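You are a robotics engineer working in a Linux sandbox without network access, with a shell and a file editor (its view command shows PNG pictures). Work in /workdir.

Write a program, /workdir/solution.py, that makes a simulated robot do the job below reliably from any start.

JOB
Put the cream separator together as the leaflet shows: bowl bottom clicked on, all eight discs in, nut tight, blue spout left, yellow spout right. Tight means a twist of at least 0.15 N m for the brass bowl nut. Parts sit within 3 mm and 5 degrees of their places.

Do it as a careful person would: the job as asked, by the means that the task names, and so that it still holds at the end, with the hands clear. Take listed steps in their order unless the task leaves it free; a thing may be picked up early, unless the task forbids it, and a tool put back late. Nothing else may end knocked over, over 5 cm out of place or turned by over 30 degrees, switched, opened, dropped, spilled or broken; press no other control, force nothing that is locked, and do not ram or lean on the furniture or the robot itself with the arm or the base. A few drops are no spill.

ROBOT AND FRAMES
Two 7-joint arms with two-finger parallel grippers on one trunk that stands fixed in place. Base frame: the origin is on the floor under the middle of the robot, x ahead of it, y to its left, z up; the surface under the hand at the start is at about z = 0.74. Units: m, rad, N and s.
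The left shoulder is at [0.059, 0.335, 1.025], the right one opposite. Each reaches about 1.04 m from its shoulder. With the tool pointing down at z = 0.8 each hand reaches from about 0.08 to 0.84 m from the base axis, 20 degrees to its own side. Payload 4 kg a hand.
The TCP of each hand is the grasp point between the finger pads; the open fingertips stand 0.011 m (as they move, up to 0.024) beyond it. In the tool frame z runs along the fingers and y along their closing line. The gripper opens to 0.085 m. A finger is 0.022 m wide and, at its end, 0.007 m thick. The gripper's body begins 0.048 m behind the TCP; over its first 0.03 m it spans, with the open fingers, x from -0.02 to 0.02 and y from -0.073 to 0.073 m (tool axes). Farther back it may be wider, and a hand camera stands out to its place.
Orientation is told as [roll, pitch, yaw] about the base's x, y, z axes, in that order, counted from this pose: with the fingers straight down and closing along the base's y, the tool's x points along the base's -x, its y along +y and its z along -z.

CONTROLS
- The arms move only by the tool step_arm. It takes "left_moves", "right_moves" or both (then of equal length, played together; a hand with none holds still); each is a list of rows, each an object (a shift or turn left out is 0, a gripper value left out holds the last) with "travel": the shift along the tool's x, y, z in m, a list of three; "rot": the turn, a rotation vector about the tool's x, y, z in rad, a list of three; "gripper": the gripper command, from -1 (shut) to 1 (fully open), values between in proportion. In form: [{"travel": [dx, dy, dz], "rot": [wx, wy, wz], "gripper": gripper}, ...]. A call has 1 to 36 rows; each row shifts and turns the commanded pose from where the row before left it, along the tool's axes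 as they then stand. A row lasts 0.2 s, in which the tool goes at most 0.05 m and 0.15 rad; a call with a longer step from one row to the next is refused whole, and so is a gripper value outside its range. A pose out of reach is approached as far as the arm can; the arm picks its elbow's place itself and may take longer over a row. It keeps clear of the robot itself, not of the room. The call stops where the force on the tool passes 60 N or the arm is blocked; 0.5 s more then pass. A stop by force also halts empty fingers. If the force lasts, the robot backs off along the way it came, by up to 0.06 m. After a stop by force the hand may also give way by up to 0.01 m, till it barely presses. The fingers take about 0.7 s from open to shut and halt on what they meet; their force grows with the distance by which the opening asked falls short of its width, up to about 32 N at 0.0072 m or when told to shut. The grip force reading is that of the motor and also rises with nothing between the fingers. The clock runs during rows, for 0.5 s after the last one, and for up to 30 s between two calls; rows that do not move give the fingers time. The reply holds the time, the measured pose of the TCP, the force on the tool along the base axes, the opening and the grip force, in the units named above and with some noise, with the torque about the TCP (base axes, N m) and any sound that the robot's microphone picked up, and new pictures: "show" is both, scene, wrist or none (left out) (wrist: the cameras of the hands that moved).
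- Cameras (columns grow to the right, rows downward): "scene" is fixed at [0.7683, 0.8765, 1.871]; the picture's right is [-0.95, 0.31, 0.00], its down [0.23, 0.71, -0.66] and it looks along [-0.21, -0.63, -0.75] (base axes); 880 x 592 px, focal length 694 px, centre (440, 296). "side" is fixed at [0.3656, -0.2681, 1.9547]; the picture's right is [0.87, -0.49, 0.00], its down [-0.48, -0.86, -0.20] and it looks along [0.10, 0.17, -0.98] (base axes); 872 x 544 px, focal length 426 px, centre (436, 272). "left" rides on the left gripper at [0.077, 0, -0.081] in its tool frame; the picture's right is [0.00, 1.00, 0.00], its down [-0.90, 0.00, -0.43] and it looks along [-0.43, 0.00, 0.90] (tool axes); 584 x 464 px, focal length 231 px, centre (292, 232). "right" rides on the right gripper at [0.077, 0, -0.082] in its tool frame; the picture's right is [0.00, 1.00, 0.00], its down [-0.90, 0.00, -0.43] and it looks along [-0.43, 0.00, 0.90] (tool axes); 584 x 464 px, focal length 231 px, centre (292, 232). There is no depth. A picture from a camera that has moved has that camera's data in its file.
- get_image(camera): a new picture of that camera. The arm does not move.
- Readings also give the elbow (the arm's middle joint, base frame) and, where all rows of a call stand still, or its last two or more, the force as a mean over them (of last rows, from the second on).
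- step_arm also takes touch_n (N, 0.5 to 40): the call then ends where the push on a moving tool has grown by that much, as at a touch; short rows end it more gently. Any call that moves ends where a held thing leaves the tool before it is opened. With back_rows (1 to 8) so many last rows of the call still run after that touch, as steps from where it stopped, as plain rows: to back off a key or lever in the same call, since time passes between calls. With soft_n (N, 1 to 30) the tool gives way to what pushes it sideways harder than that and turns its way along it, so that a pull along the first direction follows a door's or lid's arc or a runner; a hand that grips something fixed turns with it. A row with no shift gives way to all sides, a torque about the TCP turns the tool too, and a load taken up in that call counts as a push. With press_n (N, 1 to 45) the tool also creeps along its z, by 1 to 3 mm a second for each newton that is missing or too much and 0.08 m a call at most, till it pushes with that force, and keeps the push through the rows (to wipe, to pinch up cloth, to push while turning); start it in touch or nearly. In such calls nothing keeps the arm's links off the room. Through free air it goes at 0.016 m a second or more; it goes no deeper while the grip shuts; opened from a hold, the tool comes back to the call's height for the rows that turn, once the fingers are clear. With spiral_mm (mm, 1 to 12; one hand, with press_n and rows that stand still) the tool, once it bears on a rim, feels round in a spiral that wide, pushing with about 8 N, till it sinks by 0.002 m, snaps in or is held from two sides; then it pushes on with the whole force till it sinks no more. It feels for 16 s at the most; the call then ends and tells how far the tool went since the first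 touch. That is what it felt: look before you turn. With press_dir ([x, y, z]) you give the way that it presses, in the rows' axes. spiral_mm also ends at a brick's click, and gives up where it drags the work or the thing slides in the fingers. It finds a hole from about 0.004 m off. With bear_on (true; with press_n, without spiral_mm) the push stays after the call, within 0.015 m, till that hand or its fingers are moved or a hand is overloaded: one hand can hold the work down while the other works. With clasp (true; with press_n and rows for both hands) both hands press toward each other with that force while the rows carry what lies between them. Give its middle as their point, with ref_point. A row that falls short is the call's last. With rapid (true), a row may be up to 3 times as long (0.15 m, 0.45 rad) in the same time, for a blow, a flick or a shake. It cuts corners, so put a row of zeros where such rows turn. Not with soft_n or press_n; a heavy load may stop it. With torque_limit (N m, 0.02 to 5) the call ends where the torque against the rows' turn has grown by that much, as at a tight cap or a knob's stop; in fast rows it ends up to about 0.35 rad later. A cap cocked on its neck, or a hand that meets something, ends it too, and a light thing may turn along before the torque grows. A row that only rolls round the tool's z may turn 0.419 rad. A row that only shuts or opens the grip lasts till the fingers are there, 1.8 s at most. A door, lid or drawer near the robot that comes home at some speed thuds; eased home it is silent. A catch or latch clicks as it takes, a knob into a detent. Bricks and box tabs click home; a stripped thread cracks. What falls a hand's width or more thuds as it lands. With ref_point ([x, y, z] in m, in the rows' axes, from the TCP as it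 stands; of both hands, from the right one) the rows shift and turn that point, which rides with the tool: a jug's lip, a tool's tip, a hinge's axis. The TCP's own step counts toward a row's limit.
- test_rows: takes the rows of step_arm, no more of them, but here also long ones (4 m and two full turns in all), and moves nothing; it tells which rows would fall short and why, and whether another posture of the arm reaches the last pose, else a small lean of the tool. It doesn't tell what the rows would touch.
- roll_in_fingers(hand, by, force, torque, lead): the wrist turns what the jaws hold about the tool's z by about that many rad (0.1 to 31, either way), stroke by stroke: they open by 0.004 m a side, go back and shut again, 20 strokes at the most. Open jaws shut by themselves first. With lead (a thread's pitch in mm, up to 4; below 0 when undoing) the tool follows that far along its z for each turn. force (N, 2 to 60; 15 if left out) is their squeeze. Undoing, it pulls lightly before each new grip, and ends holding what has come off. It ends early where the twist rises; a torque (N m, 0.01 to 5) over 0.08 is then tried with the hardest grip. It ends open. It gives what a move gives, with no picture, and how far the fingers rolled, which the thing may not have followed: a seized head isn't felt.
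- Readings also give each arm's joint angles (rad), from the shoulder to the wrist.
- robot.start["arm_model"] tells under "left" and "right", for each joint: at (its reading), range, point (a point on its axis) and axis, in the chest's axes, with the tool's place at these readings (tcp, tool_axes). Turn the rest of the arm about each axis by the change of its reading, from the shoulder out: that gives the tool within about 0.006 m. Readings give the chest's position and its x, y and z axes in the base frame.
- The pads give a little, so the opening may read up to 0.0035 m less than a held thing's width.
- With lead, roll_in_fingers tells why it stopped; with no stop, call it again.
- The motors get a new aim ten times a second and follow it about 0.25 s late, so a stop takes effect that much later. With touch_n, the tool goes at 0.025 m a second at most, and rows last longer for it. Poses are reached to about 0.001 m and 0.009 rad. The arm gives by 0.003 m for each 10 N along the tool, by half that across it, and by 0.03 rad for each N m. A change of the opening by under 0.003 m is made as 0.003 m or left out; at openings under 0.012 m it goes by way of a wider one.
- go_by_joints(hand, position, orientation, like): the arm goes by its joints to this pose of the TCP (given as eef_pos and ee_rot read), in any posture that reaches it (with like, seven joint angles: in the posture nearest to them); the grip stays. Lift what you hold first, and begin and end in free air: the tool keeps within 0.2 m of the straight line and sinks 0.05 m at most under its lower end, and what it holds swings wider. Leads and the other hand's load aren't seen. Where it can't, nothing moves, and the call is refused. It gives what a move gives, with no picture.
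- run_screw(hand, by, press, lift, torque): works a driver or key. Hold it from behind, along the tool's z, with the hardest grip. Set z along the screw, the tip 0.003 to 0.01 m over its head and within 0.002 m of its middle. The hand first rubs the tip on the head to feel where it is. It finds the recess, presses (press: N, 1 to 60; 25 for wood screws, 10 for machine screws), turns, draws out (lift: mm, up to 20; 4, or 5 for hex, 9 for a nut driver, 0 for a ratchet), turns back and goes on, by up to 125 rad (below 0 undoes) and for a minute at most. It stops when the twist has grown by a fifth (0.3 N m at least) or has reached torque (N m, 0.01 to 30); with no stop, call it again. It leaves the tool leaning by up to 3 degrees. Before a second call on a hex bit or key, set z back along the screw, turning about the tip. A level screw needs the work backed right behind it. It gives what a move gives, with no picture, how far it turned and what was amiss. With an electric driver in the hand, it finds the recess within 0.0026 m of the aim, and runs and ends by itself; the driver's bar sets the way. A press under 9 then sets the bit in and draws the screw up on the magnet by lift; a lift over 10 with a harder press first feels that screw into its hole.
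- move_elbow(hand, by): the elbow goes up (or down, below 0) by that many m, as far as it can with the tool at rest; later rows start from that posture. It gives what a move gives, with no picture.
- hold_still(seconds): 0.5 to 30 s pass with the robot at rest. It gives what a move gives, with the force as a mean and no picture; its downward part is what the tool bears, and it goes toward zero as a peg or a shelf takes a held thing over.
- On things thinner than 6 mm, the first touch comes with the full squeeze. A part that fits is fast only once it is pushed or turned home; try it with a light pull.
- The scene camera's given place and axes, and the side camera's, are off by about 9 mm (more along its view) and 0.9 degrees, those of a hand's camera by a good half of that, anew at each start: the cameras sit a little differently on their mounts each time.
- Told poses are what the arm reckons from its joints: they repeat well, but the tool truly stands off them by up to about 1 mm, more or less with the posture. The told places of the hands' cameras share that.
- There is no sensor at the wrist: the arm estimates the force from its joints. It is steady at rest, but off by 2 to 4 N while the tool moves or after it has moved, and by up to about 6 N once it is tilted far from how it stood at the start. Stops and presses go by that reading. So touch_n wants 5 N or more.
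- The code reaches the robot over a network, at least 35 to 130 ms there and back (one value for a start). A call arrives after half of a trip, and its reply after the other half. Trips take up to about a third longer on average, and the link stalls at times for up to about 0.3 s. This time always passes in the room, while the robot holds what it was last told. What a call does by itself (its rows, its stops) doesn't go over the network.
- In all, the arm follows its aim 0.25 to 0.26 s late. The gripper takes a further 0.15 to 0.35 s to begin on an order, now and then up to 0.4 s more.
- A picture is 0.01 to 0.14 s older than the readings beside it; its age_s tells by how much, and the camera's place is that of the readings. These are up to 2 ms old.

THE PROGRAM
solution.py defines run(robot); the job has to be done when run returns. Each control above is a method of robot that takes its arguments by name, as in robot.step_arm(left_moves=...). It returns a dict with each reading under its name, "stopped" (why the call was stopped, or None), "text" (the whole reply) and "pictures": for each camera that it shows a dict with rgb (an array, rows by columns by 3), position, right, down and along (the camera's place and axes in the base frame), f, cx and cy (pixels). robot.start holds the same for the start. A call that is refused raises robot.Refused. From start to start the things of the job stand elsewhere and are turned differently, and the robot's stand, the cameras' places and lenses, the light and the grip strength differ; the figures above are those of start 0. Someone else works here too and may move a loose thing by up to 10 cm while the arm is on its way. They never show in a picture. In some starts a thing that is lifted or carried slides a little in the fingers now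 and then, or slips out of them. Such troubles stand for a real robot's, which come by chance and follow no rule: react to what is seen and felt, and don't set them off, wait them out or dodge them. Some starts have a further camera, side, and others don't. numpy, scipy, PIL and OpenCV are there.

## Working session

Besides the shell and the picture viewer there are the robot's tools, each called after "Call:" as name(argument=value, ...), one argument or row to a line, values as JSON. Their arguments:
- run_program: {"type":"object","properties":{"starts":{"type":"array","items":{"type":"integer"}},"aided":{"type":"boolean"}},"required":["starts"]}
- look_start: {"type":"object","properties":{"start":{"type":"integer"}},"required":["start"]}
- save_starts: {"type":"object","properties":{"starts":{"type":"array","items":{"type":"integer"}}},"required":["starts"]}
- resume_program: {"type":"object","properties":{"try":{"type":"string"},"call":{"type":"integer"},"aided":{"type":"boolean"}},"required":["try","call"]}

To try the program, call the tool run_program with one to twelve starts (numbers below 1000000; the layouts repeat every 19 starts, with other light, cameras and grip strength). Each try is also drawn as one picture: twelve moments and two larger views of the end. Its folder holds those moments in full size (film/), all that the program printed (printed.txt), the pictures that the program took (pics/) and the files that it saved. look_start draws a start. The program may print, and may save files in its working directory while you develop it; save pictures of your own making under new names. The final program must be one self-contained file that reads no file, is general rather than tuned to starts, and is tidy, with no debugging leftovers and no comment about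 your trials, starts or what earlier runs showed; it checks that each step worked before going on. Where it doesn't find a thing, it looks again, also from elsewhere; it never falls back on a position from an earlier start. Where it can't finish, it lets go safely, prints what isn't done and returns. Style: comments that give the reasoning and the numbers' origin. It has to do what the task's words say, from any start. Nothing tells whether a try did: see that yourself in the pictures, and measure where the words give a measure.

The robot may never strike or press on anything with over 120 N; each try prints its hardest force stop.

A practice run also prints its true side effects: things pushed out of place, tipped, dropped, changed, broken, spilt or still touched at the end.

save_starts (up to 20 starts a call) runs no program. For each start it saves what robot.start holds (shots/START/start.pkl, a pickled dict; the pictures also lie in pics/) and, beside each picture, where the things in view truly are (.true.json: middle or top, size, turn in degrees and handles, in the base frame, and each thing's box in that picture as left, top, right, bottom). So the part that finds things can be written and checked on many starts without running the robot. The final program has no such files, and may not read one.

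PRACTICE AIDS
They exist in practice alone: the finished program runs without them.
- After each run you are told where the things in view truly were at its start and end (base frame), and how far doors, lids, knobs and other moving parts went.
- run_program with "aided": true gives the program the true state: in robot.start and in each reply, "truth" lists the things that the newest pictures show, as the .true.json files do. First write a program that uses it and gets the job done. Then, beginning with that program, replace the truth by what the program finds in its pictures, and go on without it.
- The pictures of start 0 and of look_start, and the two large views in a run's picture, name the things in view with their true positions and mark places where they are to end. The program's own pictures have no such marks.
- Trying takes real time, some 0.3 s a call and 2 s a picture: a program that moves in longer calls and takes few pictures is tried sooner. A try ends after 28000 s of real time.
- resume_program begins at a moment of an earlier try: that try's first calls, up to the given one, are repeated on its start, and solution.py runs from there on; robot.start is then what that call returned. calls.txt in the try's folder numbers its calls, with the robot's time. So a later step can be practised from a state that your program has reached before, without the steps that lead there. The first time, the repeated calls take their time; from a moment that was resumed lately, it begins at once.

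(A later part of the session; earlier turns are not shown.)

```bash
cd /workdir; cat src/5_*.py
```

```text
# ---------------------------------------------------------------------------------------------
# Arms
# ---------------------------------------------------------------------------------------------

DOWN = np.diag([1.0, -1.0, -1.0, 1.0])  # the tool with its fingers down and its camera ahead
TOLD_ZERO = np.diag([-1.0, 1.0, -1.0])  # the tool's axes at roll, pitch and yaw 0
UPPER_ARM, FOREARM, WRIST_TO_TCP = 0.4208, 0.3143, 0.3095  # from the robot's arm model


def posture(origin, facing, lean=0.0):
    """A tool pose whose camera stands out toward the bearing "facing"; a lean puts it on top."""
    return frame(origin=origin) @ spin(facing) @ pitch(-lean) @ DOWN


def lean_and_facing(pose):
    lean = swing(-UP, axis(pose))
    return lean, heading(turn(-lean) @ pose)


def raised(pose, height):
    return shift(z=height) @ pose


def rows_between(poses):
    return [{"travel": place(step).tolist(), "rot": rotation_vector(step).tolist()}
            for step in inverse(poses[:-1]) @ poses[1:]]


@lru_cache(None)
def hand_skin(opening):
    """Points over the hand up to the wrist, less the room that each needs: fingertips need none."""
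    points = [(x, *(corner + share * side)) for half, section in finger_pieces(opening)
              for corner, side in zip(section, np.roll(section, -1, 0) - section)
              for share in np.arange(0, 1, 1 / np.ceil(norm(side) / (7 * MM)))
              for x in np.linspace(-half, half, 4)]
    body = Turned([(0, 0), (47, 0), (47, 290), (0, 290)], shift(z=-362 * MM))
    camera = Block((80, 56, 95), shift(72 * MM, 0, -112 * MM))
    points = np.vstack([points] + [moved(solid.pose, solid.skin(20 * MM)) for solid in (body, camera)])
    return points, 7 * MM * ramp(points[:, 2], -30 * MM, -72 * MM)


class Hand:
    """One arm with its gripper and camera."""

    def __init__(self, robot, readings, side):
        self.robot, self.readings, self.side = robot, readings, side
        self.sign = 1 if side == "left" else -1
        self.shoulder = np.array([0.06, 0.332 * self.sign, 1.0248])
        self.home = posture((0.33, 0.52 * self.sign, 1.10), 0.0)  # clear of the other arm's work
        self.camera = self.brown = None  # the camera's told place on the tool; its table colour
        self.mount = np.eye(4)  # how the camera truly sits, from its told place
        self.load = self.grip = None  # the thing in the fingers, and how they have it
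        self.heard = ""  # the sounds during this hand's moves
        self.pose = self.measured  # where the tool is aimed

    def reading(self, name):
        return np.array(self.readings[f"{self.side}_{name}"])

    @property
    def measured(self):
        axes = Rotation.from_euler("xyz", self.reading("ee_rot")).as_matrix() @ TOLD_ZERO
        return frame(axes, self.reading("eef_pos"))

    @property
    def opening(self):
        return float(self.reading("opening"))

    @property
    def twisted(self):
        """Whether the shoulder or the wrist has flipped over, as each may when it passes through
        its straight position. The wrist tells that only while the fingers point down."""
        joints = abs(self.reading("joint angles"))
        return joints[0] > 1.9 or joints[2] > 1.6 or (joints[4] > 1.5 and tilt(self.pose @ DOWN) < 35 * DEG)

    def shut_on(self, grip):
        """Whether the opening fits the grip. The pads give, so it may read 3.5 mm less."""
        return max(grip.width - 3.6 * MM, 0.5 * MM) < self.opening < grip.width + 4 * MM

    def wrist(self, poses):
        """Where the wrist is, from the shoulder."""
        return place(poses) - WRIST_TO_TCP * axis(poses) - self.shoulder

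    def bearing(self, pose):
        return np.arctan2(*self.wrist(pose)[1::-1])

    def strain(self, poses):
        """How awkward each pose is for the arm with its elbow up: 0 at ease, infinite past a limit."""
        wrist = self.wrist(poses)
        stretch, outward = norm(wrist)[..., None], unit(wrist)
        along = (UPPER_ARM ** 2 - FOREARM ** 2 + stretch ** 2) / (2 * stretch)
        upward = unit(UP - outward * outward[..., 2:])
        elbow = along * outward + np.sqrt(np.maximum(UPPER_ARM ** 2 - along ** 2, 0)) * upward
        bend = np.arccos(np.clip((unit(wrist - elbow) * axis(poses)).sum(-1), -1, 1))
        facing = np.arctan2(poses[..., 1, 0] + poses[..., 0, 1], poses[..., 0, 0] - poses[..., 1, 1])
        twist = wrap(facing - np.arctan2(wrist[..., 1], wrist[..., 0]))
        # The joints allow a stretch of 0.243 to 0.735 m, a bend of 2.04 and a twist of 3.05 rad.
        shares = np.array([ramp(stretch[..., 0], 0.66, 0.722), ramp(stretch[..., 0], 0.34, 0.255),
                           ramp(bend, 1.7, 2.0), ramp(abs(twist), 0.5, 2.7),
                           ramp(norm((wrist + self.shoulder)[..., :2]), 0.36, 0.2)])
        return np.where(shares.max(0) < 1, (shares ** 2).sum(0), np.inf)

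    def reaches(self, poses):
        """Whether the poses come within the arm's limits and stay there."""
        within = np.isfinite(self.strain(poses))
        return within[within.argmax():].all()

    def path(self, goals, step=0.04, start=None):
        """The poses, a row apart, from the start through the goals; the last joint isn't overwound."""
        poses = [self.pose if start is None else start]
        lean, facing = lean_and_facing(poses[0])
        twist = wrap(facing - self.bearing(poses[0]))
        if start is None and abs(twist) > 2.4:  # only the joint tells which way round it is wound
            wound = -self.sign * self.reading("joint angles")[6]
            twist = wound + wrap(twist - wound)
        facing = self.bearing(poses[0]) + twist
        for goal in goals:
            new_lean, new_facing = lean_and_facing(goal)
            spun = wrap(new_facing - facing)
            if abs(spun) > 0.3:
                spun = self.bearing(goal) + wrap(new_facing - self.bearing(goal)) - facing
            origin, travel = place(poses[-1]), place(goal) - place(poses[-1])
            count = int(max(norm(travel) / step, (norm(new_lean - lean) + abs(spun)) / 0.14)) + 1
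            shares = np.arange(1, count + 1)[:, None] / count
            poses += list(frame(origin=origin + shares * travel) @ turn(lean + shares * (new_lean - lean))
                          @ spin(facing + shares[:, 0] * spun) @ DOWN)
            lean, facing = new_lean, facing + spun
        return np.array(poses)

    def note(self, reply, aim=None):
        """Take in a reply, and give the reason for its stop.

        The arm hunts round its aim by half a millimetre. So the aim is reckoned from the rows,
        and gives way to the reading only as far as the two differ by more than that.
        """
        self.readings.update(reply)
        self.pose = self.measured
        if aim is not None and not reply["stopped"]:
            gap = place(aim) - place(self.pose)
            self.pose = shift(*gap * 0.75 * ramp(norm(gap), 3 * MM, MM)) @ self.pose
        self.heard += "".join(line for line in reply["text"].split("\n") if line.startswith("heard"))
        if self.load is not None:
            self.load.pose = self.pose @ inverse(self.grip.pose)
        return reply["stopped"] or ""

    def call(self, control, aim=None, **arguments):
        try:
            return self.note(getattr(self.robot, control)(**arguments), aim)
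        except self.robot.Refused as refusal:
            raise Trouble(f"{control} was refused: {refusal}") from None

    def step(self, rows, **options):
        aim = self.pose
        for row in rows:
            aim = aim @ motion(np.r_[row.get("travel", (0, 0, 0)), row.get("rot", (0, 0, 0))])
        stop = self.call("step_arm", aim, **{self.side + "_moves": rows}, **options)
        if "left the tool" in stop or (stop and not options):
            raise Trouble(stop)
        return stop

    def glide(self, *goals, step=0.04, **options):
        """Go through the goals; with touch_n, tell whether something was met on the way."""
        for _ in range(2):  # after a push, the arm's give makes the first go end short
            rows, poses = [], self.path(goals, step)
            for row, pose in zip(rows_between(poses), poses[1:]):
                # The arm lags, and without a still row it would cut the corner at a goal.
                rows += [row, {}] if any(np.allclose(pose, goal) for goal in goals) else [row]
            for first in range(0, len(rows), 36):
                stop = self.step(rows[first:first + 36], **options)
                if "as was asked" in stop:
                    return True
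                if stop:
                    raise Trouble(stop)
            if norm(place(self.pose) - place(goals[-1])) < 5 * MM:
                return False
            goals = goals[-1:]
        raise Trouble(f"the {self.side} arm fell short")

    def hit(self, goal):
        """Go to a near goal, and take out what is left of the way."""
        for _ in range(3):
            self.glide(goal, step=0.02)
            error = inverse(goal) @ self.pose
            if norm(place(error)) < 0.3 * MM and norm(rotation_vector(error)) < 0.3 * DEG:
                break

    def can_follow(self, goals):
        poses = self.path(goals)
        poses = poses[np.unique(np.linspace(0, len(poses) - 1, 37).round().astype(int))]
        try:
            return "fall short" not in self.robot.test_rows(**{self.side + "_moves": rows_between(poses)})["text"]
        except self.robot.Refused:
            return False

    def set_jaws(self, opening):
        if abs(opening - self.opening) > 2 * MM or not opening:
            self.step([{"gripper": float(np.clip(opening / 0.0425 - 1, -1, 1))}])

    def unfold(self):
        """Go home by the joints, into the posture with the elbow up that strain() reckons with."""
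        angles = [-0.61, 0.04, 0.0, 1.65, 0.0, 1.46, 0.61]
        try:
            self.call("go_by_joints", hand=self.side, position=place(self.home).tolist(),
                      orientation=[0.0, 0.0, np.pi], like=angles)
        except Trouble:
            self.glide(self.home)

    def look(self):
        return View(self.robot.get_image(camera=self.side)["pictures"][self.side], self)
```

```bash
cd /workdir; cat src/6_*.py
```

```text
# ---------------------------------------------------------------------------------------------
# Grips and seats
# ---------------------------------------------------------------------------------------------

@dataclass(eq=False)
class Grip:
    pose: np.ndarray  # of the tool, in the part's frame
    width: float  # of what lies between the pads
    gap: float  # the opening for coming and going
    cost: float = 0.0
    rough: bool = False  # good only for standing a fallen part up


def grips(width, gap, height, leans, radius=0, flare=0, depth=0, inset=0, climb=0):
    """The grips on one place of a part, best lean first (mm and degrees).

    The pads close across the axis, or on a wall at the radius that may flare outward. They meet the
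    part at the height, and their ends reach past that by the depth. Where a leaning pad's lower
    corner would hit something, the pad touches nearer to that corner by the inset, or higher by up
    to the climb.
    """
    found = []
    for (rank, lean), side in product(enumerate(leans), (-1, 1) if radius else (1,)):
        wall = shift(0, side * radius * MM, (height + climb * np.sin(lean * DEG)) * MM) \
            @ turn([-side * flare * DEG, 0, 0])
        for way in (1, -1) if lean else (1,):
            pads = shift(way * inset * (lean > 0) * MM, 0, depth * MM - finger_reach(width * MM))
            cost = 0.3 * rank + (way < 0) * (lean / 45) ** 2  # the camera is best on top
            found.append(Grip(wall @ pitch(-way * lean * DEG) @ DOWN @ pads, width * MM, gap * MM, cost))
    return found


def turned_round(choices):
    """The grips all round a part whose turn matters, so that one grip means one turn."""
    return [replace(grip, pose=spin(angle * DEG) @ grip.pose) for grip in choices for angle in range(0, 360, 20)]


GRIPS = {
    BOTTOM: grips(15.6, 30, 58, (0, 25, 50, 60, 70, 80, 90, 100, 108), depth=9)
    + grips(15.6, 30, 42, (70, 80, 90, 100, 108), depth=9),
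    # The ring's seat is so near the tube that an upright finger's linkage would hit the tube.
    RING: grips(5, 12, 1.5, (45, 55, 35), radius=34.5, inset=11),
    DISC: grips(25.6, 40, 21, (0, 9, 15), climb=3),  # the fingertips stand on the shoulder
    TOP_DISC: grips(26, 40, 24, (0, 12, 25), climb=5),
    HOOD: grips(34, 48, 80, (0, 12, 25), climb=2),
    NUT: grips(29.4, 43, 1.5, (0, 15, 30), inset=6, climb=5),
    BLUE: turned_round(grips(3, 20, 84, (0, 15, 30), radius=56.5, depth=8)),
    YELLOW: turned_round(grips(3, 20, 24, (0, 15, 30), radius=56.5, depth=8)),
    CHAMBER: grips(3, 20, 32, (0, 15, 30), radius=56.5, depth=8),
    FLOAT: grips(15.6, 30, 12.5, (0, 15, 30), inset=6, climb=5),
    TANK: grips(2, 20, 55, (0, 15, 30), radius=68.5, flare=4.5, depth=10),
    PLUG: grips(21.6, 36, 70.5, (0, 15, 30, 45, 60, 85), depth=7),
}
# A part that has fallen over is taken across its widest, from any side.
ROUGH_GRIPS = {kind: [replace(grip, cost=1.0, rough=True) for grip in
                      grips(width, min(width + 14, 85), height, range(30, 181, 10), depth=depth)]
               for kind, width, height, depth in
               ((DISC, 62, 1, 8), (TOP_DISC, 62, 1, 8), (HOOD, 74, 35, 12), (NUT, 29.6, 5, 6), (FLOAT, 49, 5, 6))}


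@dataclass
class Step:
    """A step of the leaflet. Heights are those of the part's foot over the table, in mm."""

    kind: Kind
    seat: float  # where it ends
    stop: float  # where the way down in the fingers ends
    host: Kind = None  # the part that it is aimed at; if none, at all that is built
    facing: float = 0.0  # degrees from ahead to the left, for a spout


STEPS = [
    Step(BOTTOM, 67, 68),  # it rests on its catch till it is pressed
    Step(RING, 75, 79.5),  # the outer finger meets the bowl's rim
    # The discs stack 6 mm apart. Under 87.5 mm the tube's end would meet the palm.
    *[Step(DISC, 77 + 6 * number, max(77 + 6 * number, 87.5)) for number in range(8)],
    Step(TOP_DISC, 125, 125),
    Step(HOOD, 80.5, 80.5),
    Step(NUT, 169, 176.5),  # it rests on the start of the thread
    Step(BLUE, 60, 60, facing=90),
    Step(YELLOW, 146, 146, BLUE, facing=-90),
    Step(CHAMBER, 172, 172, YELLOW),
    Step(FLOAT, 184.5, 184.5, CHAMBER),
    Step(TANK, 206, 206, CHAMBER),
    Step(PLUG, 215, 215, TANK),
]


# ---------------------------------------------------------------------------------------------
# Planning
# ---------------------------------------------------------------------------------------------

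FAR = 20 * MM  # room beyond this makes no difference
LIFT = 35 * MM  # of the straight way up from a grip


def room_among(things, points, needs=0.0):
    """The least room that the points have from the things, beyond what each needs."""
    needs = np.broadcast_to(needs, points.shape[:-1]).ravel()
    points, least = points.reshape(-1, 3), FAR
    points, needs = points[points[:, 2] < TABLE + 0.33], needs[points[:, 2] < TABLE + 0.33]
    for thing in things:
        near = ((points - thing.middle) ** 2).sum(1) < (thing.kind.bound + 1.5 * FAR) ** 2
        if near.any():
            least = min(least, (thing.distance(points[near]) - needs[near]).min())
    return least


class Scene:
    """What is known of the table and the things on it, and the ways between them."""

    def __init__(self, table, things):
        self.table, self.things = table, things
        self.refused = []  # (hand, tool pose) where an arm was blocked or fell short

    def but(self, thing):
        return without(self.things, thing)

    def fitted(self):
        return [thing for thing in self.things if thing.fitted]

    def loose(self, kind):
        return [thing for thing in self.things if thing.kind is kind and not thing.fitted]

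    def top(self):
        """The height of the separator as far as it is built."""
        return max(thing.skin[:, 2].max() for thing in self.fitted())

    def seat(self, step, height):
        return shift(*place(self.fitted()[0].pose)[:2], TABLE + height * MM) @ spin(step.facing * DEG)

    def off_axis(self, thing):
        return norm((thing.middle - self.fitted()[0].middle)[:2])

    def lift(self, thing):
        """How far the thing has to go straight up to be free of the separator, or of the table."""
        floor = self.top() + 12 * MM if self.off_axis(thing) < 20 * MM else TABLE + LIFT
        return max(floor - thing.skin[:, 2].min(), 0.0)

    def room(self, tools, opening, load=None, grip=None):
        """The least room of the hand and its load at the tool poses, from the things and the wall."""
        points, needs = hand_skin(round(opening, 3))
        if grip is not None:
            carried = moved(inverse(grip.pose), load.kind.skin[::1 + len(load.kind.skin) // 500])
            points, needs = np.vstack([points, carried]), np.r_[needs, np.zeros(len(carried))]
        points = moved(tools, points)
        wall = self.table[:, 0].max() + FAR - points[..., 0].max()  # one may stand behind the table
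        return min(wall, room_among(self.but(load), points, needs))

    def strain(self, hand, tools):
        """The arm's strain, and more near the poses that it has refused."""
        strain = hand.strain(tools)
        for other, pose in self.refused:
            if other is hand:
                unlike = norm((tools - pose)[..., :3, :3].reshape(*strain.shape, 9)) \
                    + norm(place(tools) - place(pose)) / 0.25
                strain = strain + 4 * ramp(unlike, 0.9, 0.0)
        return strain

    def route(self, hand, start, goal, opening, load=None, grip=None):
        """The corners of the lowest way with good room: up, across and down. None if there is none."""
        heights = np.array([0, 20, 45, 75, 110, 150, 200, 260]) * MM

        def climbs(pose):
            """The heights over the pose that the hand gets to, and the room that it has there."""
            steps = np.arange(0, heights[-1] + MM, 15 * MM)
            free = [self.room(raised(pose, step), opening, load, grip) for step in steps]
            least = min(free[0], 4 * MM) - MM
            within = np.isfinite(hand.strain(raised(pose, heights)))
            return [height for height, fine in zip(heights, within | ~within[0])
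                    if fine and min(free[:int(height / (15 * MM)) + 1]) > max(least, 0) or not height]

        ways = [[raised(start, up), raised(goal, over)]
                for up, over in sorted(product(climbs(start), climbs(goal)), key=sum)]
        # An arm that is stretched far gains height by drawing in; one near its shoulder goes round it.
        ways += [[first, frame(last[:3, :3], middle), last] for first, last in ways
                 for middle in [hand.shoulder + WRIST_TO_TCP * axis(last)
                                + 0.5 * unit(hand.wrist(first) + hand.wrist(last))]]
        rooms = []
        for way in ways:
            poses = hand.path(way[1:], 0.025, start=way[0])
            if hand.reaches(poses):
                rooms.append((self.room(poses, opening, load, grip), -len(rooms), way))
                if rooms[-1][0] > 14 * MM:
                    break
        if not rooms or max(rooms)[0] < 3 * MM:
            return None
        corners = [start, *max(rooms)[2], goal]
        return [pose for before, pose in zip(corners, corners[1:]) if not np.allclose(before, pose)] or [goal]

    def viewpoints(self, hand, thing, like, distance):
        """Poses from which the camera has the thing clear of the fingers, nearest to "like" first."""
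        sight = np.array([-np.sin(18 * DEG), 0, np.cos(18 * DEG)])  # the fingertips begin at 35 degrees
        facings, leans, extras = lattice(np.arange(12) * 30 * DEG, np.array([-15, 0, 15, 30]) * DEG, [0, 0.06, 0.12]).T
        turned = posture(thing.middle, facings + lean_and_facing(like)[1], leans)
        tools = np.vstack([turned, [frame(like[:3, :3], thing.middle)]])
        extras = np.r_[extras, 0]
        tools = tools @ frame(origin=-place(hand.camera) - np.outer(distance + extras, sight))
        costs = self.strain(hand, tools) + 10 * extras + norm((tools - like)[:, :3, :3].reshape(-1, 9))
        top = thing.skin[thing.skin[:, 2] >= thing.middle[2]][::5]
        for index in np.argsort(costs)[:np.isfinite(costs).sum()]:
            if self.room(tools[index], hand.opening) > 12 * MM:
                eye = place(tools[index] @ hand.camera)
                hidden = np.any([other.hides(top, eye) for other in self.but(thing) if not thing.fitted], 0)
                if np.mean(hidden) < 0.25:
                    yield tools[index]

    def free_spots(self, thing, count):
        """Roomy places on the table, apart from each other, that both arms may get to."""
        spots = lattice(np.arange(0.3, 0.75, 0.02), np.arange(-0.4, 0.41, 0.02), [TABLE])
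        radius = thing.kind.bound if thing.lies else thing.kind.radius
        outlines = [other.footprint() for other in self.but(thing)]
        rooms = np.array([min(inside(self.table, spot), *(-inside(outline, spot) for outline in outlines))
                          for spot in spots]) - radius
        merits = np.where(rooms > 10 * MM, np.minimum(rooms, 0.05) - 0.08 * norm(spots - (0.45, 0, TABLE)), -np.inf)
        chosen = []
        while len(chosen) < count and np.isfinite(merits.max()):
            chosen.append(spots[merits.argmax()])
            merits[norm(spots - chosen[-1]) < 0.08] = -np.inf
        return chosen


@dataclass
class Leg:
    """One pick and place: the tool's poses at both ends, and how far it rises over the second."""

    cost: float
    hand: Hand
    grip: Grip
    start: np.ndarray
    end: np.ndarray
    hover: float
    rest: np.ndarray = None  # where the thing comes to rest on the table; none if it ends in the seat


class Planner:
    """Weighs the ways to get one thing into its seat."""

    def __init__(self, scene, thing, step):
        self.scene, self.thing, self.step = scene, thing, step
        self.seat = scene.seat(step, step.stop)
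        self.fallen = tilt(thing.pose) > 40 * DEG
        self.known = {}

    def best_turn(self, hand, grip, pose):
        """The cost and tool pose of the best turn of the grip about the thing at this pose."""
        key = hand, grip, pose.tobytes()
            self.known[key] = min(self.turns(hand, grip, pose), key=lambda pair: pair[0])

    def turns(self, hand, grip, pose):
        yield np.inf, None
        there, seated = Thing(self.thing.kind, pose), pose is self.seat
        if seated and (grip.rough or there.kind is NUT and tilt(grip.pose @ DOWN) > 10 * DEG):
            return  # the wrist has to turn the nut about its axis
        angles = np.arange(0, 360, 360 if there.kind.span else 15) * DEG
        tools = pose @ spin(angles) @ grip.pose
        strains = self.scene.strain(hand, tools) / 2 \
            + self.scene.strain(hand, raised(tools, self.scene.lift(there))) / 2
        points, needs = hand_skin(round(grip.gap, 3))
        best = np.inf
        for index in np.argsort(strains):
            if strains[index] >= best:
                break
            own = moved(tools[index], points)
            held = grip is hand.grip  # what is held already may be let go a little over the table
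            if (own[:, 2] - needs).min() < TABLE + (-5 if held else 0.5) * MM \
                    or (not held and room_among([there], own, needs) <= 0):
                continue
            heights = np.array([4, 20, 50] if seated else [0, 15, 35]) * MM
            opening = grip.width + 4 * MM if seated else grip.gap
            room = self.scene.room(raised(tools[index], heights), opening, self.thing)
            if room > 0.7 * MM:
                cost = strains[index] + (1 if seated else 3) * ramp(room, 12 * MM, 0) ** 2
                best = min(best, cost)
                yield cost, tools[index]

    def legs(self, choices, start, goal):
        """The legs from one pose of the thing to another, cheapest first. No start: it is held."""
        found = []
        for hand, grip in choices:
            cost, first = (0.0, hand.pose) if start is None else self.best_turn(hand, grip, start)
            if np.isfinite(cost):
                more, last = self.best_turn(hand, grip, goal)
                if np.isfinite(more):
                    hover = self.scene.lift(Thing(self.thing.kind, goal))
                    found.append(Leg(cost + more + grip.cost, hand, grip, first, last, hover))
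        return sorted(found, key=lambda leg: leg.cost)

    def stops(self):
        """Where the thing may wait on the table for another grip: its pose when let go, and at rest."""
        kind, (upright, *others) = self.thing.kind, self.thing.kind.rests()
        pairs = [(upright, upright)]
        if self.fallen:
            pairs += [(rest, rest) for rest in others if Thing(kind, rest).lies]
            # Let go on the edge of its foot, well short of the balance, it drops onto the foot.
            edge = shift(kind.skin[kind.skin[:, 2] < MM, 0].max())
            balance = np.arctan2(edge[0, 3], kind.skin[:, 2].mean())
            pairs += [(upright @ edge @ pitch(angle) @ inverse(edge), upright)
                      for angle in np.arange(balance - 14 * DEG, 10 * DEG, -15 * DEG)]
        for spot in self.scene.free_spots(self.thing, 3 if kind.span or self.fallen else 6):
            for pose, rest in pairs:
                for angle in range(0, 360, 45 if tilt(pose) > DEG else 120 if kind.span else 360):
                    where = shift(*spot[:2]) @ spin(angle * DEG)
                    yield where @ pose, where @ rest

    def options(self, hands, holder=None, to_seat=True):
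        """The next legs that lead to the seat, the best first."""
        kind = self.thing.kind
        every = list(product(hands, GRIPS[kind] + ROUGH_GRIPS.get(kind, []) * int(self.fallen)))
        choices, start = (every, self.thing.pose) if holder is None else ([(holder, holder.grip)], None)
        direct = self.legs(choices, start, self.seat) if to_seat else []
        easy = [leg for leg in direct if leg.cost < 3.5]
        yield from easy[:6]
        others = direct[len(easy):][:4]
        onward = [choice for choice in every if np.isfinite(self.best_turn(*choice, self.seat)[0])]
        for stop, rest in self.stops():
            for leg in self.legs(choices, start, stop)[:2]:
                seconds = self.legs(onward, rest, self.seat)
                if seconds or holder or tilt(rest) < tilt(self.thing.pose) - 30 * DEG:
                    more = 1 + 3 * (tilt(stop) - tilt(rest)) + (seconds[0].cost if seconds else 20)
                    others.append(replace(leg, cost=leg.cost + more, rest=rest))
        yield from sorted(others, key=lambda leg: leg.cost)[:12]
```

```bash
cd /workdir; sed -n 1,290p src/7_*.py
```

```text
# ---------------------------------------------------------------------------------------------
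# The job
# ---------------------------------------------------------------------------------------------

# Where the left hand first looks from (x, y, z, facing and lean in degrees); the right one
# mirrors it. All are higher than the leaflet, the highest thing. The last two face sideways,
# which tells a shifted camera from shifted things.
SURVEY = [(0.40, 0.52, 1.05, 20, 10), (0.36, 0.28, 1.04, 0, 10), (0.55, 0.44, 1.05, 15, 25),
          (0.56, 0.18, 1.05, -15, 25), (0.50, -0.02, 1.05, -30, 20), (0.48, 0.0, 1.04, -130, 5),
          (0.48, 0.02, 1.04, 70, 5)]
NUT_TWIST = 0.4  # N m: well over the 0.15 asked for, and the fingers still hold it
THREAD = 1.5  # mm, the pitch of the nut
# To what radius and at what height (mm) a fingertip pushes a part that hangs on one side.
NUDGES = {RING: (34, 8.3), DISC: (25, 9), TOP_DISC: (25, 9)}


@dataclass
class Progress:
    """How far the present step has come."""

    placed: Thing = None  # let go in its seat, and not yet found good
    failures: int = 0  # with the present grip
    remedies: int = 0  # for a part that didn't sit well
    searches: int = 0  # that didn't find the part
    bias: tuple = (0, 0, 0)  # of the aim, after the part has hung on a rim


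class Job:
    def __init__(self, robot):
        self.robot, readings = robot, dict(robot.start)
        self.hands = [Hand(robot, readings, side) for side in ("left", "right")]
        self.scene = None
        self.missing = []  # things that aren't where they were believed to be
        self.sought = False  # whether all of these have been looked for
        self.to_do, self.now = list(STEPS), Progress()
        self.tight = False  # the nut
        self.doubts = []  # parts that are in, but don't seem to sit well

    # ----- Getting about -----

    def park(self, hand):
        if hand.twisted:  # on the way there the tool turns with the arm, which spares the last joint
            turned = lean_and_facing(hand.pose)[1] + hand.bearing(hand.home) - hand.bearing(hand.pose)
            self.travel(hand, posture(place(hand.home), turned))
            hand.unfold()
        elif norm(place(hand.pose) - place(hand.home)) > 20 * MM:
            self.travel(hand, hand.home)

    def make_way(self, hand):
        """Send the other hand home, and unfold this one if it has to be and can."""
        self.park(*without(self.hands, hand))
        if hand.twisted and hand.load is None:
            self.park(hand)

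    def can_follow(self, hand, goals):
        self.make_way(hand)  # the robot counts the other arm as in the way
        return hand.can_follow(goals)

    def go(self, hand, goal):
        """Take the hand to a pose by a way that is clear."""
        self.make_way(hand)
        self.travel(hand, goal)

    def travel(self, hand, goal):
        way = self.scene.route(hand, hand.pose, goal, hand.opening, hand.load, hand.grip)
        try:
            if way is None:
                raise Trouble(f"no clear way for the {hand.side} hand")
            hand.glide(*way, step=0.03 if hand.load else 0.045)
        except Trouble as trouble:
            if "left the tool" not in str(trouble):
                self.scene.refused.append((hand, goal))
            raise

    def look_at(self, hand, thing, like, distance=0.14):
        """A view of the thing from a pose like the given one; None if the arm gets to none."""
        self.make_way(hand)
        for tool in islice(self.scene.viewpoints(hand, thing, like, distance + 1.2 * thing.kind.bound), 6):
            way = self.scene.route(hand, hand.pose, tool, hand.opening)
            if way and hand.can_follow(way):
                self.travel(hand, tool)
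                return hand.look()
        return None

    def look_round(self, hand, thing, like):
        """Views of the thing, more of them each time: the first like that pose, then from the sides."""
        views, sides = [], posture(thing.middle + 0.1 * UP, lean_and_facing(like)[1] + np.array([80, -80]) * DEG)
        for pose in (like, *sides[np.argsort(hand.strain(sides))]):
            view = self.look_at(hand, thing, pose)
            if view:
                views.append(view)
                yield views
        if not views:
            self.scene.refused.append((hand, like))
            raise Trouble(f"the {hand.side} hand can't get a view of the {thing.kind.name}")

    # ----- Finding things -----

    def survey(self):
        """Take pictures of the whole table."""
        for hand in self.hands:
            hand.unfold()
        views = []
        for hand in self.hands:
            for x, y, z, facing, lean in SURVEY:
                hand.glide(posture((x, hand.sign * y, z), hand.sign * facing * DEG, lean * DEG))
                views.append(hand.look())
            hand.glide(raised(hand.pose, 0.04), hand.home)
        return views

    def take_stock(self, views):
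        """Find the table, the things on it, and how the hand cameras truly sit."""
        table = Colours(views).table()
        for hand in self.hands:
            own = [view for view in views if view.hand is hand]
            own.sort(key=lambda view: -view.paints[view.free, PAINTS["green"]].sum(dtype=float))
            base = next((found for view in own for found in find([BASE], [view], [], table)), None)
            if base is None:
                raise Trouble(f"the {hand.side} camera doesn't show the base")
            adjust([base], own, [0.02, 0.02, 0, 0, 0, 0], reaches=(28, 10, 4, 2), hand=hand)
            for view in own:
                view.mask_fingers()
        table = Colours(views).table()
        wanted = [BASE, LEAFLET, STAND, REST] + [step.kind for step in STEPS]
        things = find(wanted, views, [], table)
        for hand in self.hands:
            marks = [replace(thing) for thing in things if not thing.lies and thing.kind not in (RING, LEAFLET)]
            adjust(marks, [view for view in views if view.hand is hand], [3 * MM, 3 * MM, 0, 0, 0, 0],
                   marks, (4, 2, 1.5, 1.5), hand=hand)
        things += find(wanted, views, things, table)  # the truer mounts may bring out more
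        if BASE in wanted:
            raise Trouble("the base isn't to be seen")
        self.scene = Scene(table, things)
        for thing in things:
            thing.fitted = thing.kind is BASE
            settle(thing, best_views(thing, views, 8), things)
        self.missing = [Thing(kind, self.scene.seat(STEPS[0], 0)) for kind in wanted if kind in GRIPS]

    def search(self):
        """Look for what is missing: first where it was, then all over the table."""
        middle, views, self.sought = self.scene.table.mean(0), [], True
        spots = [np.r_[middle + (corner - middle) * share, TABLE]
                 for corner in self.scene.table for share in (0.25, 0.6)]
        last = place(self.missing[-1].pose) * (1, 1, 0) + TABLE * UP
        for number, spot in enumerate([last, last] + sorted(spots, key=lambda spot: norm(spot - last))):
            hand = min(self.hands, key=lambda hand: norm(spot - hand.shoulder))
            aside = (-1) ** number * (70 - 45 * self.now.searches) * DEG  # each search sees it anew
            facing = np.arctan2(*(spot - hand.shoulder)[1::-1]) + aside
            view = self.look_at(hand, Thing(NUT, frame(origin=spot)), posture(spot, facing, 15 * DEG), 0.3)
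            views += [view] if view else []
            if view and len(views) > 1:
                wanted = [thing.kind for thing in self.missing]
                for thing in find(wanted, views, self.scene.things, self.scene.table, fallen=True):
                    settle(thing, best_views(thing, views), self.scene.things)
                    self.scene.things.append(thing)
                    self.missing.remove(next(other for other in self.missing if other.kind is thing.kind))
            if not self.missing:
                return

    def lose(self, thing):
        self.scene.things.remove(thing)
        self.missing.append(thing)
        self.sought = False

    def gone(self, thing, view):
        """Whether the view shows that the thing is no longer where it was."""
        others = self.scene.but(thing)
        return len(view.lines(thing, others)[0]) > 3 * FEW \
            and fits(thing, [view], others, slides(thing, 4 * MM, MM)).max() < 0.3

    def inspect(self, hand, thing, like):
        """Look at the thing from near by and correct its pose; its neighbours must be in place too."""
        views, others, believed = [], self.scene.but(thing), thing.pose
        for views in self.look_round(hand, thing, like):
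            thing.pose = believed
            if not thing.propped:
                match(thing, views, others, slides(thing, 9 * MM, 1.5 * MM), soft=True)
            fit = settle(thing, views, others)
            # One view doesn't tell the height and the tilt.
            if fit > SURE and (len(views) > 1 or fit > PLAIN and not thing.propped and thing.kind is not RING):
                break
        if fit < SURE:
            self.lose(thing)
        for other in others:
            if other.kind in GRIPS and not other.fitted and norm(other.middle - thing.middle) < 0.2 \
                    and views[0].read(views[0].free, views[0].project(other.skin)[0]).all() \
                    and self.gone(other, views[0]):
                self.lose(other)
        if self.missing and not self.sought:
            raise Trouble("not where it was: " + ", ".join(thing.kind.name for thing in self.missing))

    def seen_in_fingers(self, hand, view):
        """Correct the grip by the picture: a part may slide along the pads and turn between them."""
        seen = replace(hand.load, pose=view.tool @ inverse(hand.grip.pose))
        pads = view.tool @ shift(z=finger_reach(hand.opening) - 5 * MM)
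        slips = [spread(12 * MM, 3 * MM), [0], np.arange(-9, 31, 3) * MM,
                 spread(6 * DEG, 3 * DEG), spread(24 * DEG, 3 * DEG), [0]]
        if refit(seen, [view], self.scene.but(hand.load), pads, slips, [MM, MM, 0.8 * MM, 2 * DEG, 3 * DEG, DEG]) < SURE:
            return False
        hand.load.pose, hand.grip = seen.pose, replace(hand.grip, pose=inverse(seen.pose) @ view.tool)
        return True

    def find_host(self, view, step):
        """Correct the separator's place as this arm, standing so, sees it."""
        hosts = [thing for thing in self.scene.fitted() if step.host in (None, thing.kind)]
        host, others = as_one(hosts), without(self.scene.things, *hosts)
        if unit(view.eye - host.middle)[2] < 0.7 or view.read(view.free, view.project(host.skin)[0]).mean() < 0.3:
            return  # a flat or partial view tells less than is known
        seen = replace(host)
        adjust([seen], [view], [1.5 * MM, 1.5 * MM, 0, 0, 0, 0], others, (4, 2, 1.5, 1.5))
        if match(seen, [view], others) > 0.3:
            change = seen.pose @ inverse(host.pose)
            for thing in self.scene.fitted():
                thing.pose = change @ thing.pose

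    # ----- Picking and placing -----

    def choose(self, thing, step, holder=None, to_seat=True):
        """The best leg whose way is clear and within the arm's reach."""
        for leg in Planner(self.scene, thing, step).options(self.hands, holder, to_seat):
            hand, grip = leg.hand, replace(leg.grip, pose=inverse(thing.pose) @ leg.start)
            lifted = raised(leg.start, self.scene.lift(thing))
            way = self.scene.route(hand, lifted, raised(leg.end, leg.hover), grip.width, thing, grip)
            lead = [] if holder else [raised(leg.start, 3 * LIFT), leg.start, lifted]
            if way and self.can_follow(hand, lead + way + [leg.end]):
                return leg
        raise Trouble(f"no way found to bring the {thing.kind.name} to its place")

    def take(self, thing, step):
        """Pick the thing up and give the hand that has it; none if it has to be planned anew."""
        leg, planned = self.choose(thing, step), thing.pose
        hand, grip = leg.hand, leg.grip
        self.inspect(hand, thing, leg.start)
        if norm(thing.skin - moved(planned, thing.kind.skin)).max() > 4 * MM:
            return None
        tool = thing.pose @ inverse(planned) @ leg.start
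        hand.set_jaws(grip.gap)
        self.go(hand, raised(tool, LIFT))
        hand.hit(raised(tool, LIFT))
        if self.gone(thing, hand.look()):
            self.lose(thing)
            raise Trouble(f"the {thing.kind.name} has been moved")
        if hand.glide(raised(tool, 4 * MM), step=0.01, touch_n=15):
            raise Trouble(f"the fingers met something on the way to the {thing.kind.name}")
        if thing.kind is DISC and grip.width < 30 * MM:
            # Its neck is only 5 mm high, and fingers that have less than all of it ride over it.
            # So they close in first, and then bear lightly on the shoulder as they shut.
            hand.hit(raised(tool, 3 * MM))
            hand.set_jaws(grip.width + 3.5 * MM)
            hand.glide(raised(tool, -1.3 * MM), step=2 * MM)
        else:
            hand.hit(tool)
        hand.set_jaws(0)
        if not hand.shut_on(grip):
            opening = hand.opening
            hand.set_jaws(grip.gap)
            raise Trouble(f"the fingers shut to {opening / MM:.0f} mm, which isn't the {thing.kind.name}")
        hand.load, hand.grip, thing.propped = thing, replace(grip, pose=inverse(thing.pose) @ tool), False
        hand.glide(raised(tool, self.scene.lift(thing)), step=0.012)
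        if not self.seen_in_fingers(hand, hand.look()):
            hand.glide(tool, step=4 * MM, touch_n=7)  # whatever they hold goes back
            self.let_go(hand)
            self.lose(thing)
            raise Trouble(f"the {thing.kind.name} isn't seen in the fingers")
        return hand

    def let_go(self, hand):
        gap, hand.load, hand.grip = hand.grip.gap, None, None
        hand.set_jaws(gap)
        hand.glide(raised(hand.pose, 8 * MM), raised(hand.pose, LIFT), step=0.012)

    def lower(self, hand, tool):
        """Go down to the tool pose; tell whether something was met first."""
        # 2 mm a row keeps the push under 10 N more, though a stop comes a quarter second late.
        for goal, row in ((raised(tool, 10 * MM), 4 * MM), (tool, 2 * MM)):
            if hand.pose[2, 3] > goal[2, 3] and hand.glide(goal, step=row, touch_n=7):
                return True
        return False

    def set_down(self, hand, leg):
        """Put the load on the table where the leg ends."""
        load, goal = hand.load, leg.end @ inverse(hand.grip.pose)
        self.go(hand, raised(leg.end, LIFT))
        self.seen_in_fingers(hand, hand.look())
        tool = goal @ hand.grip.pose
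        hand.hit(raised(tool, LIFT / 2))
        self.lower(hand, raised(tool, -3 * MM))
        load.pose = leg.rest
        self.let_go(hand)
```

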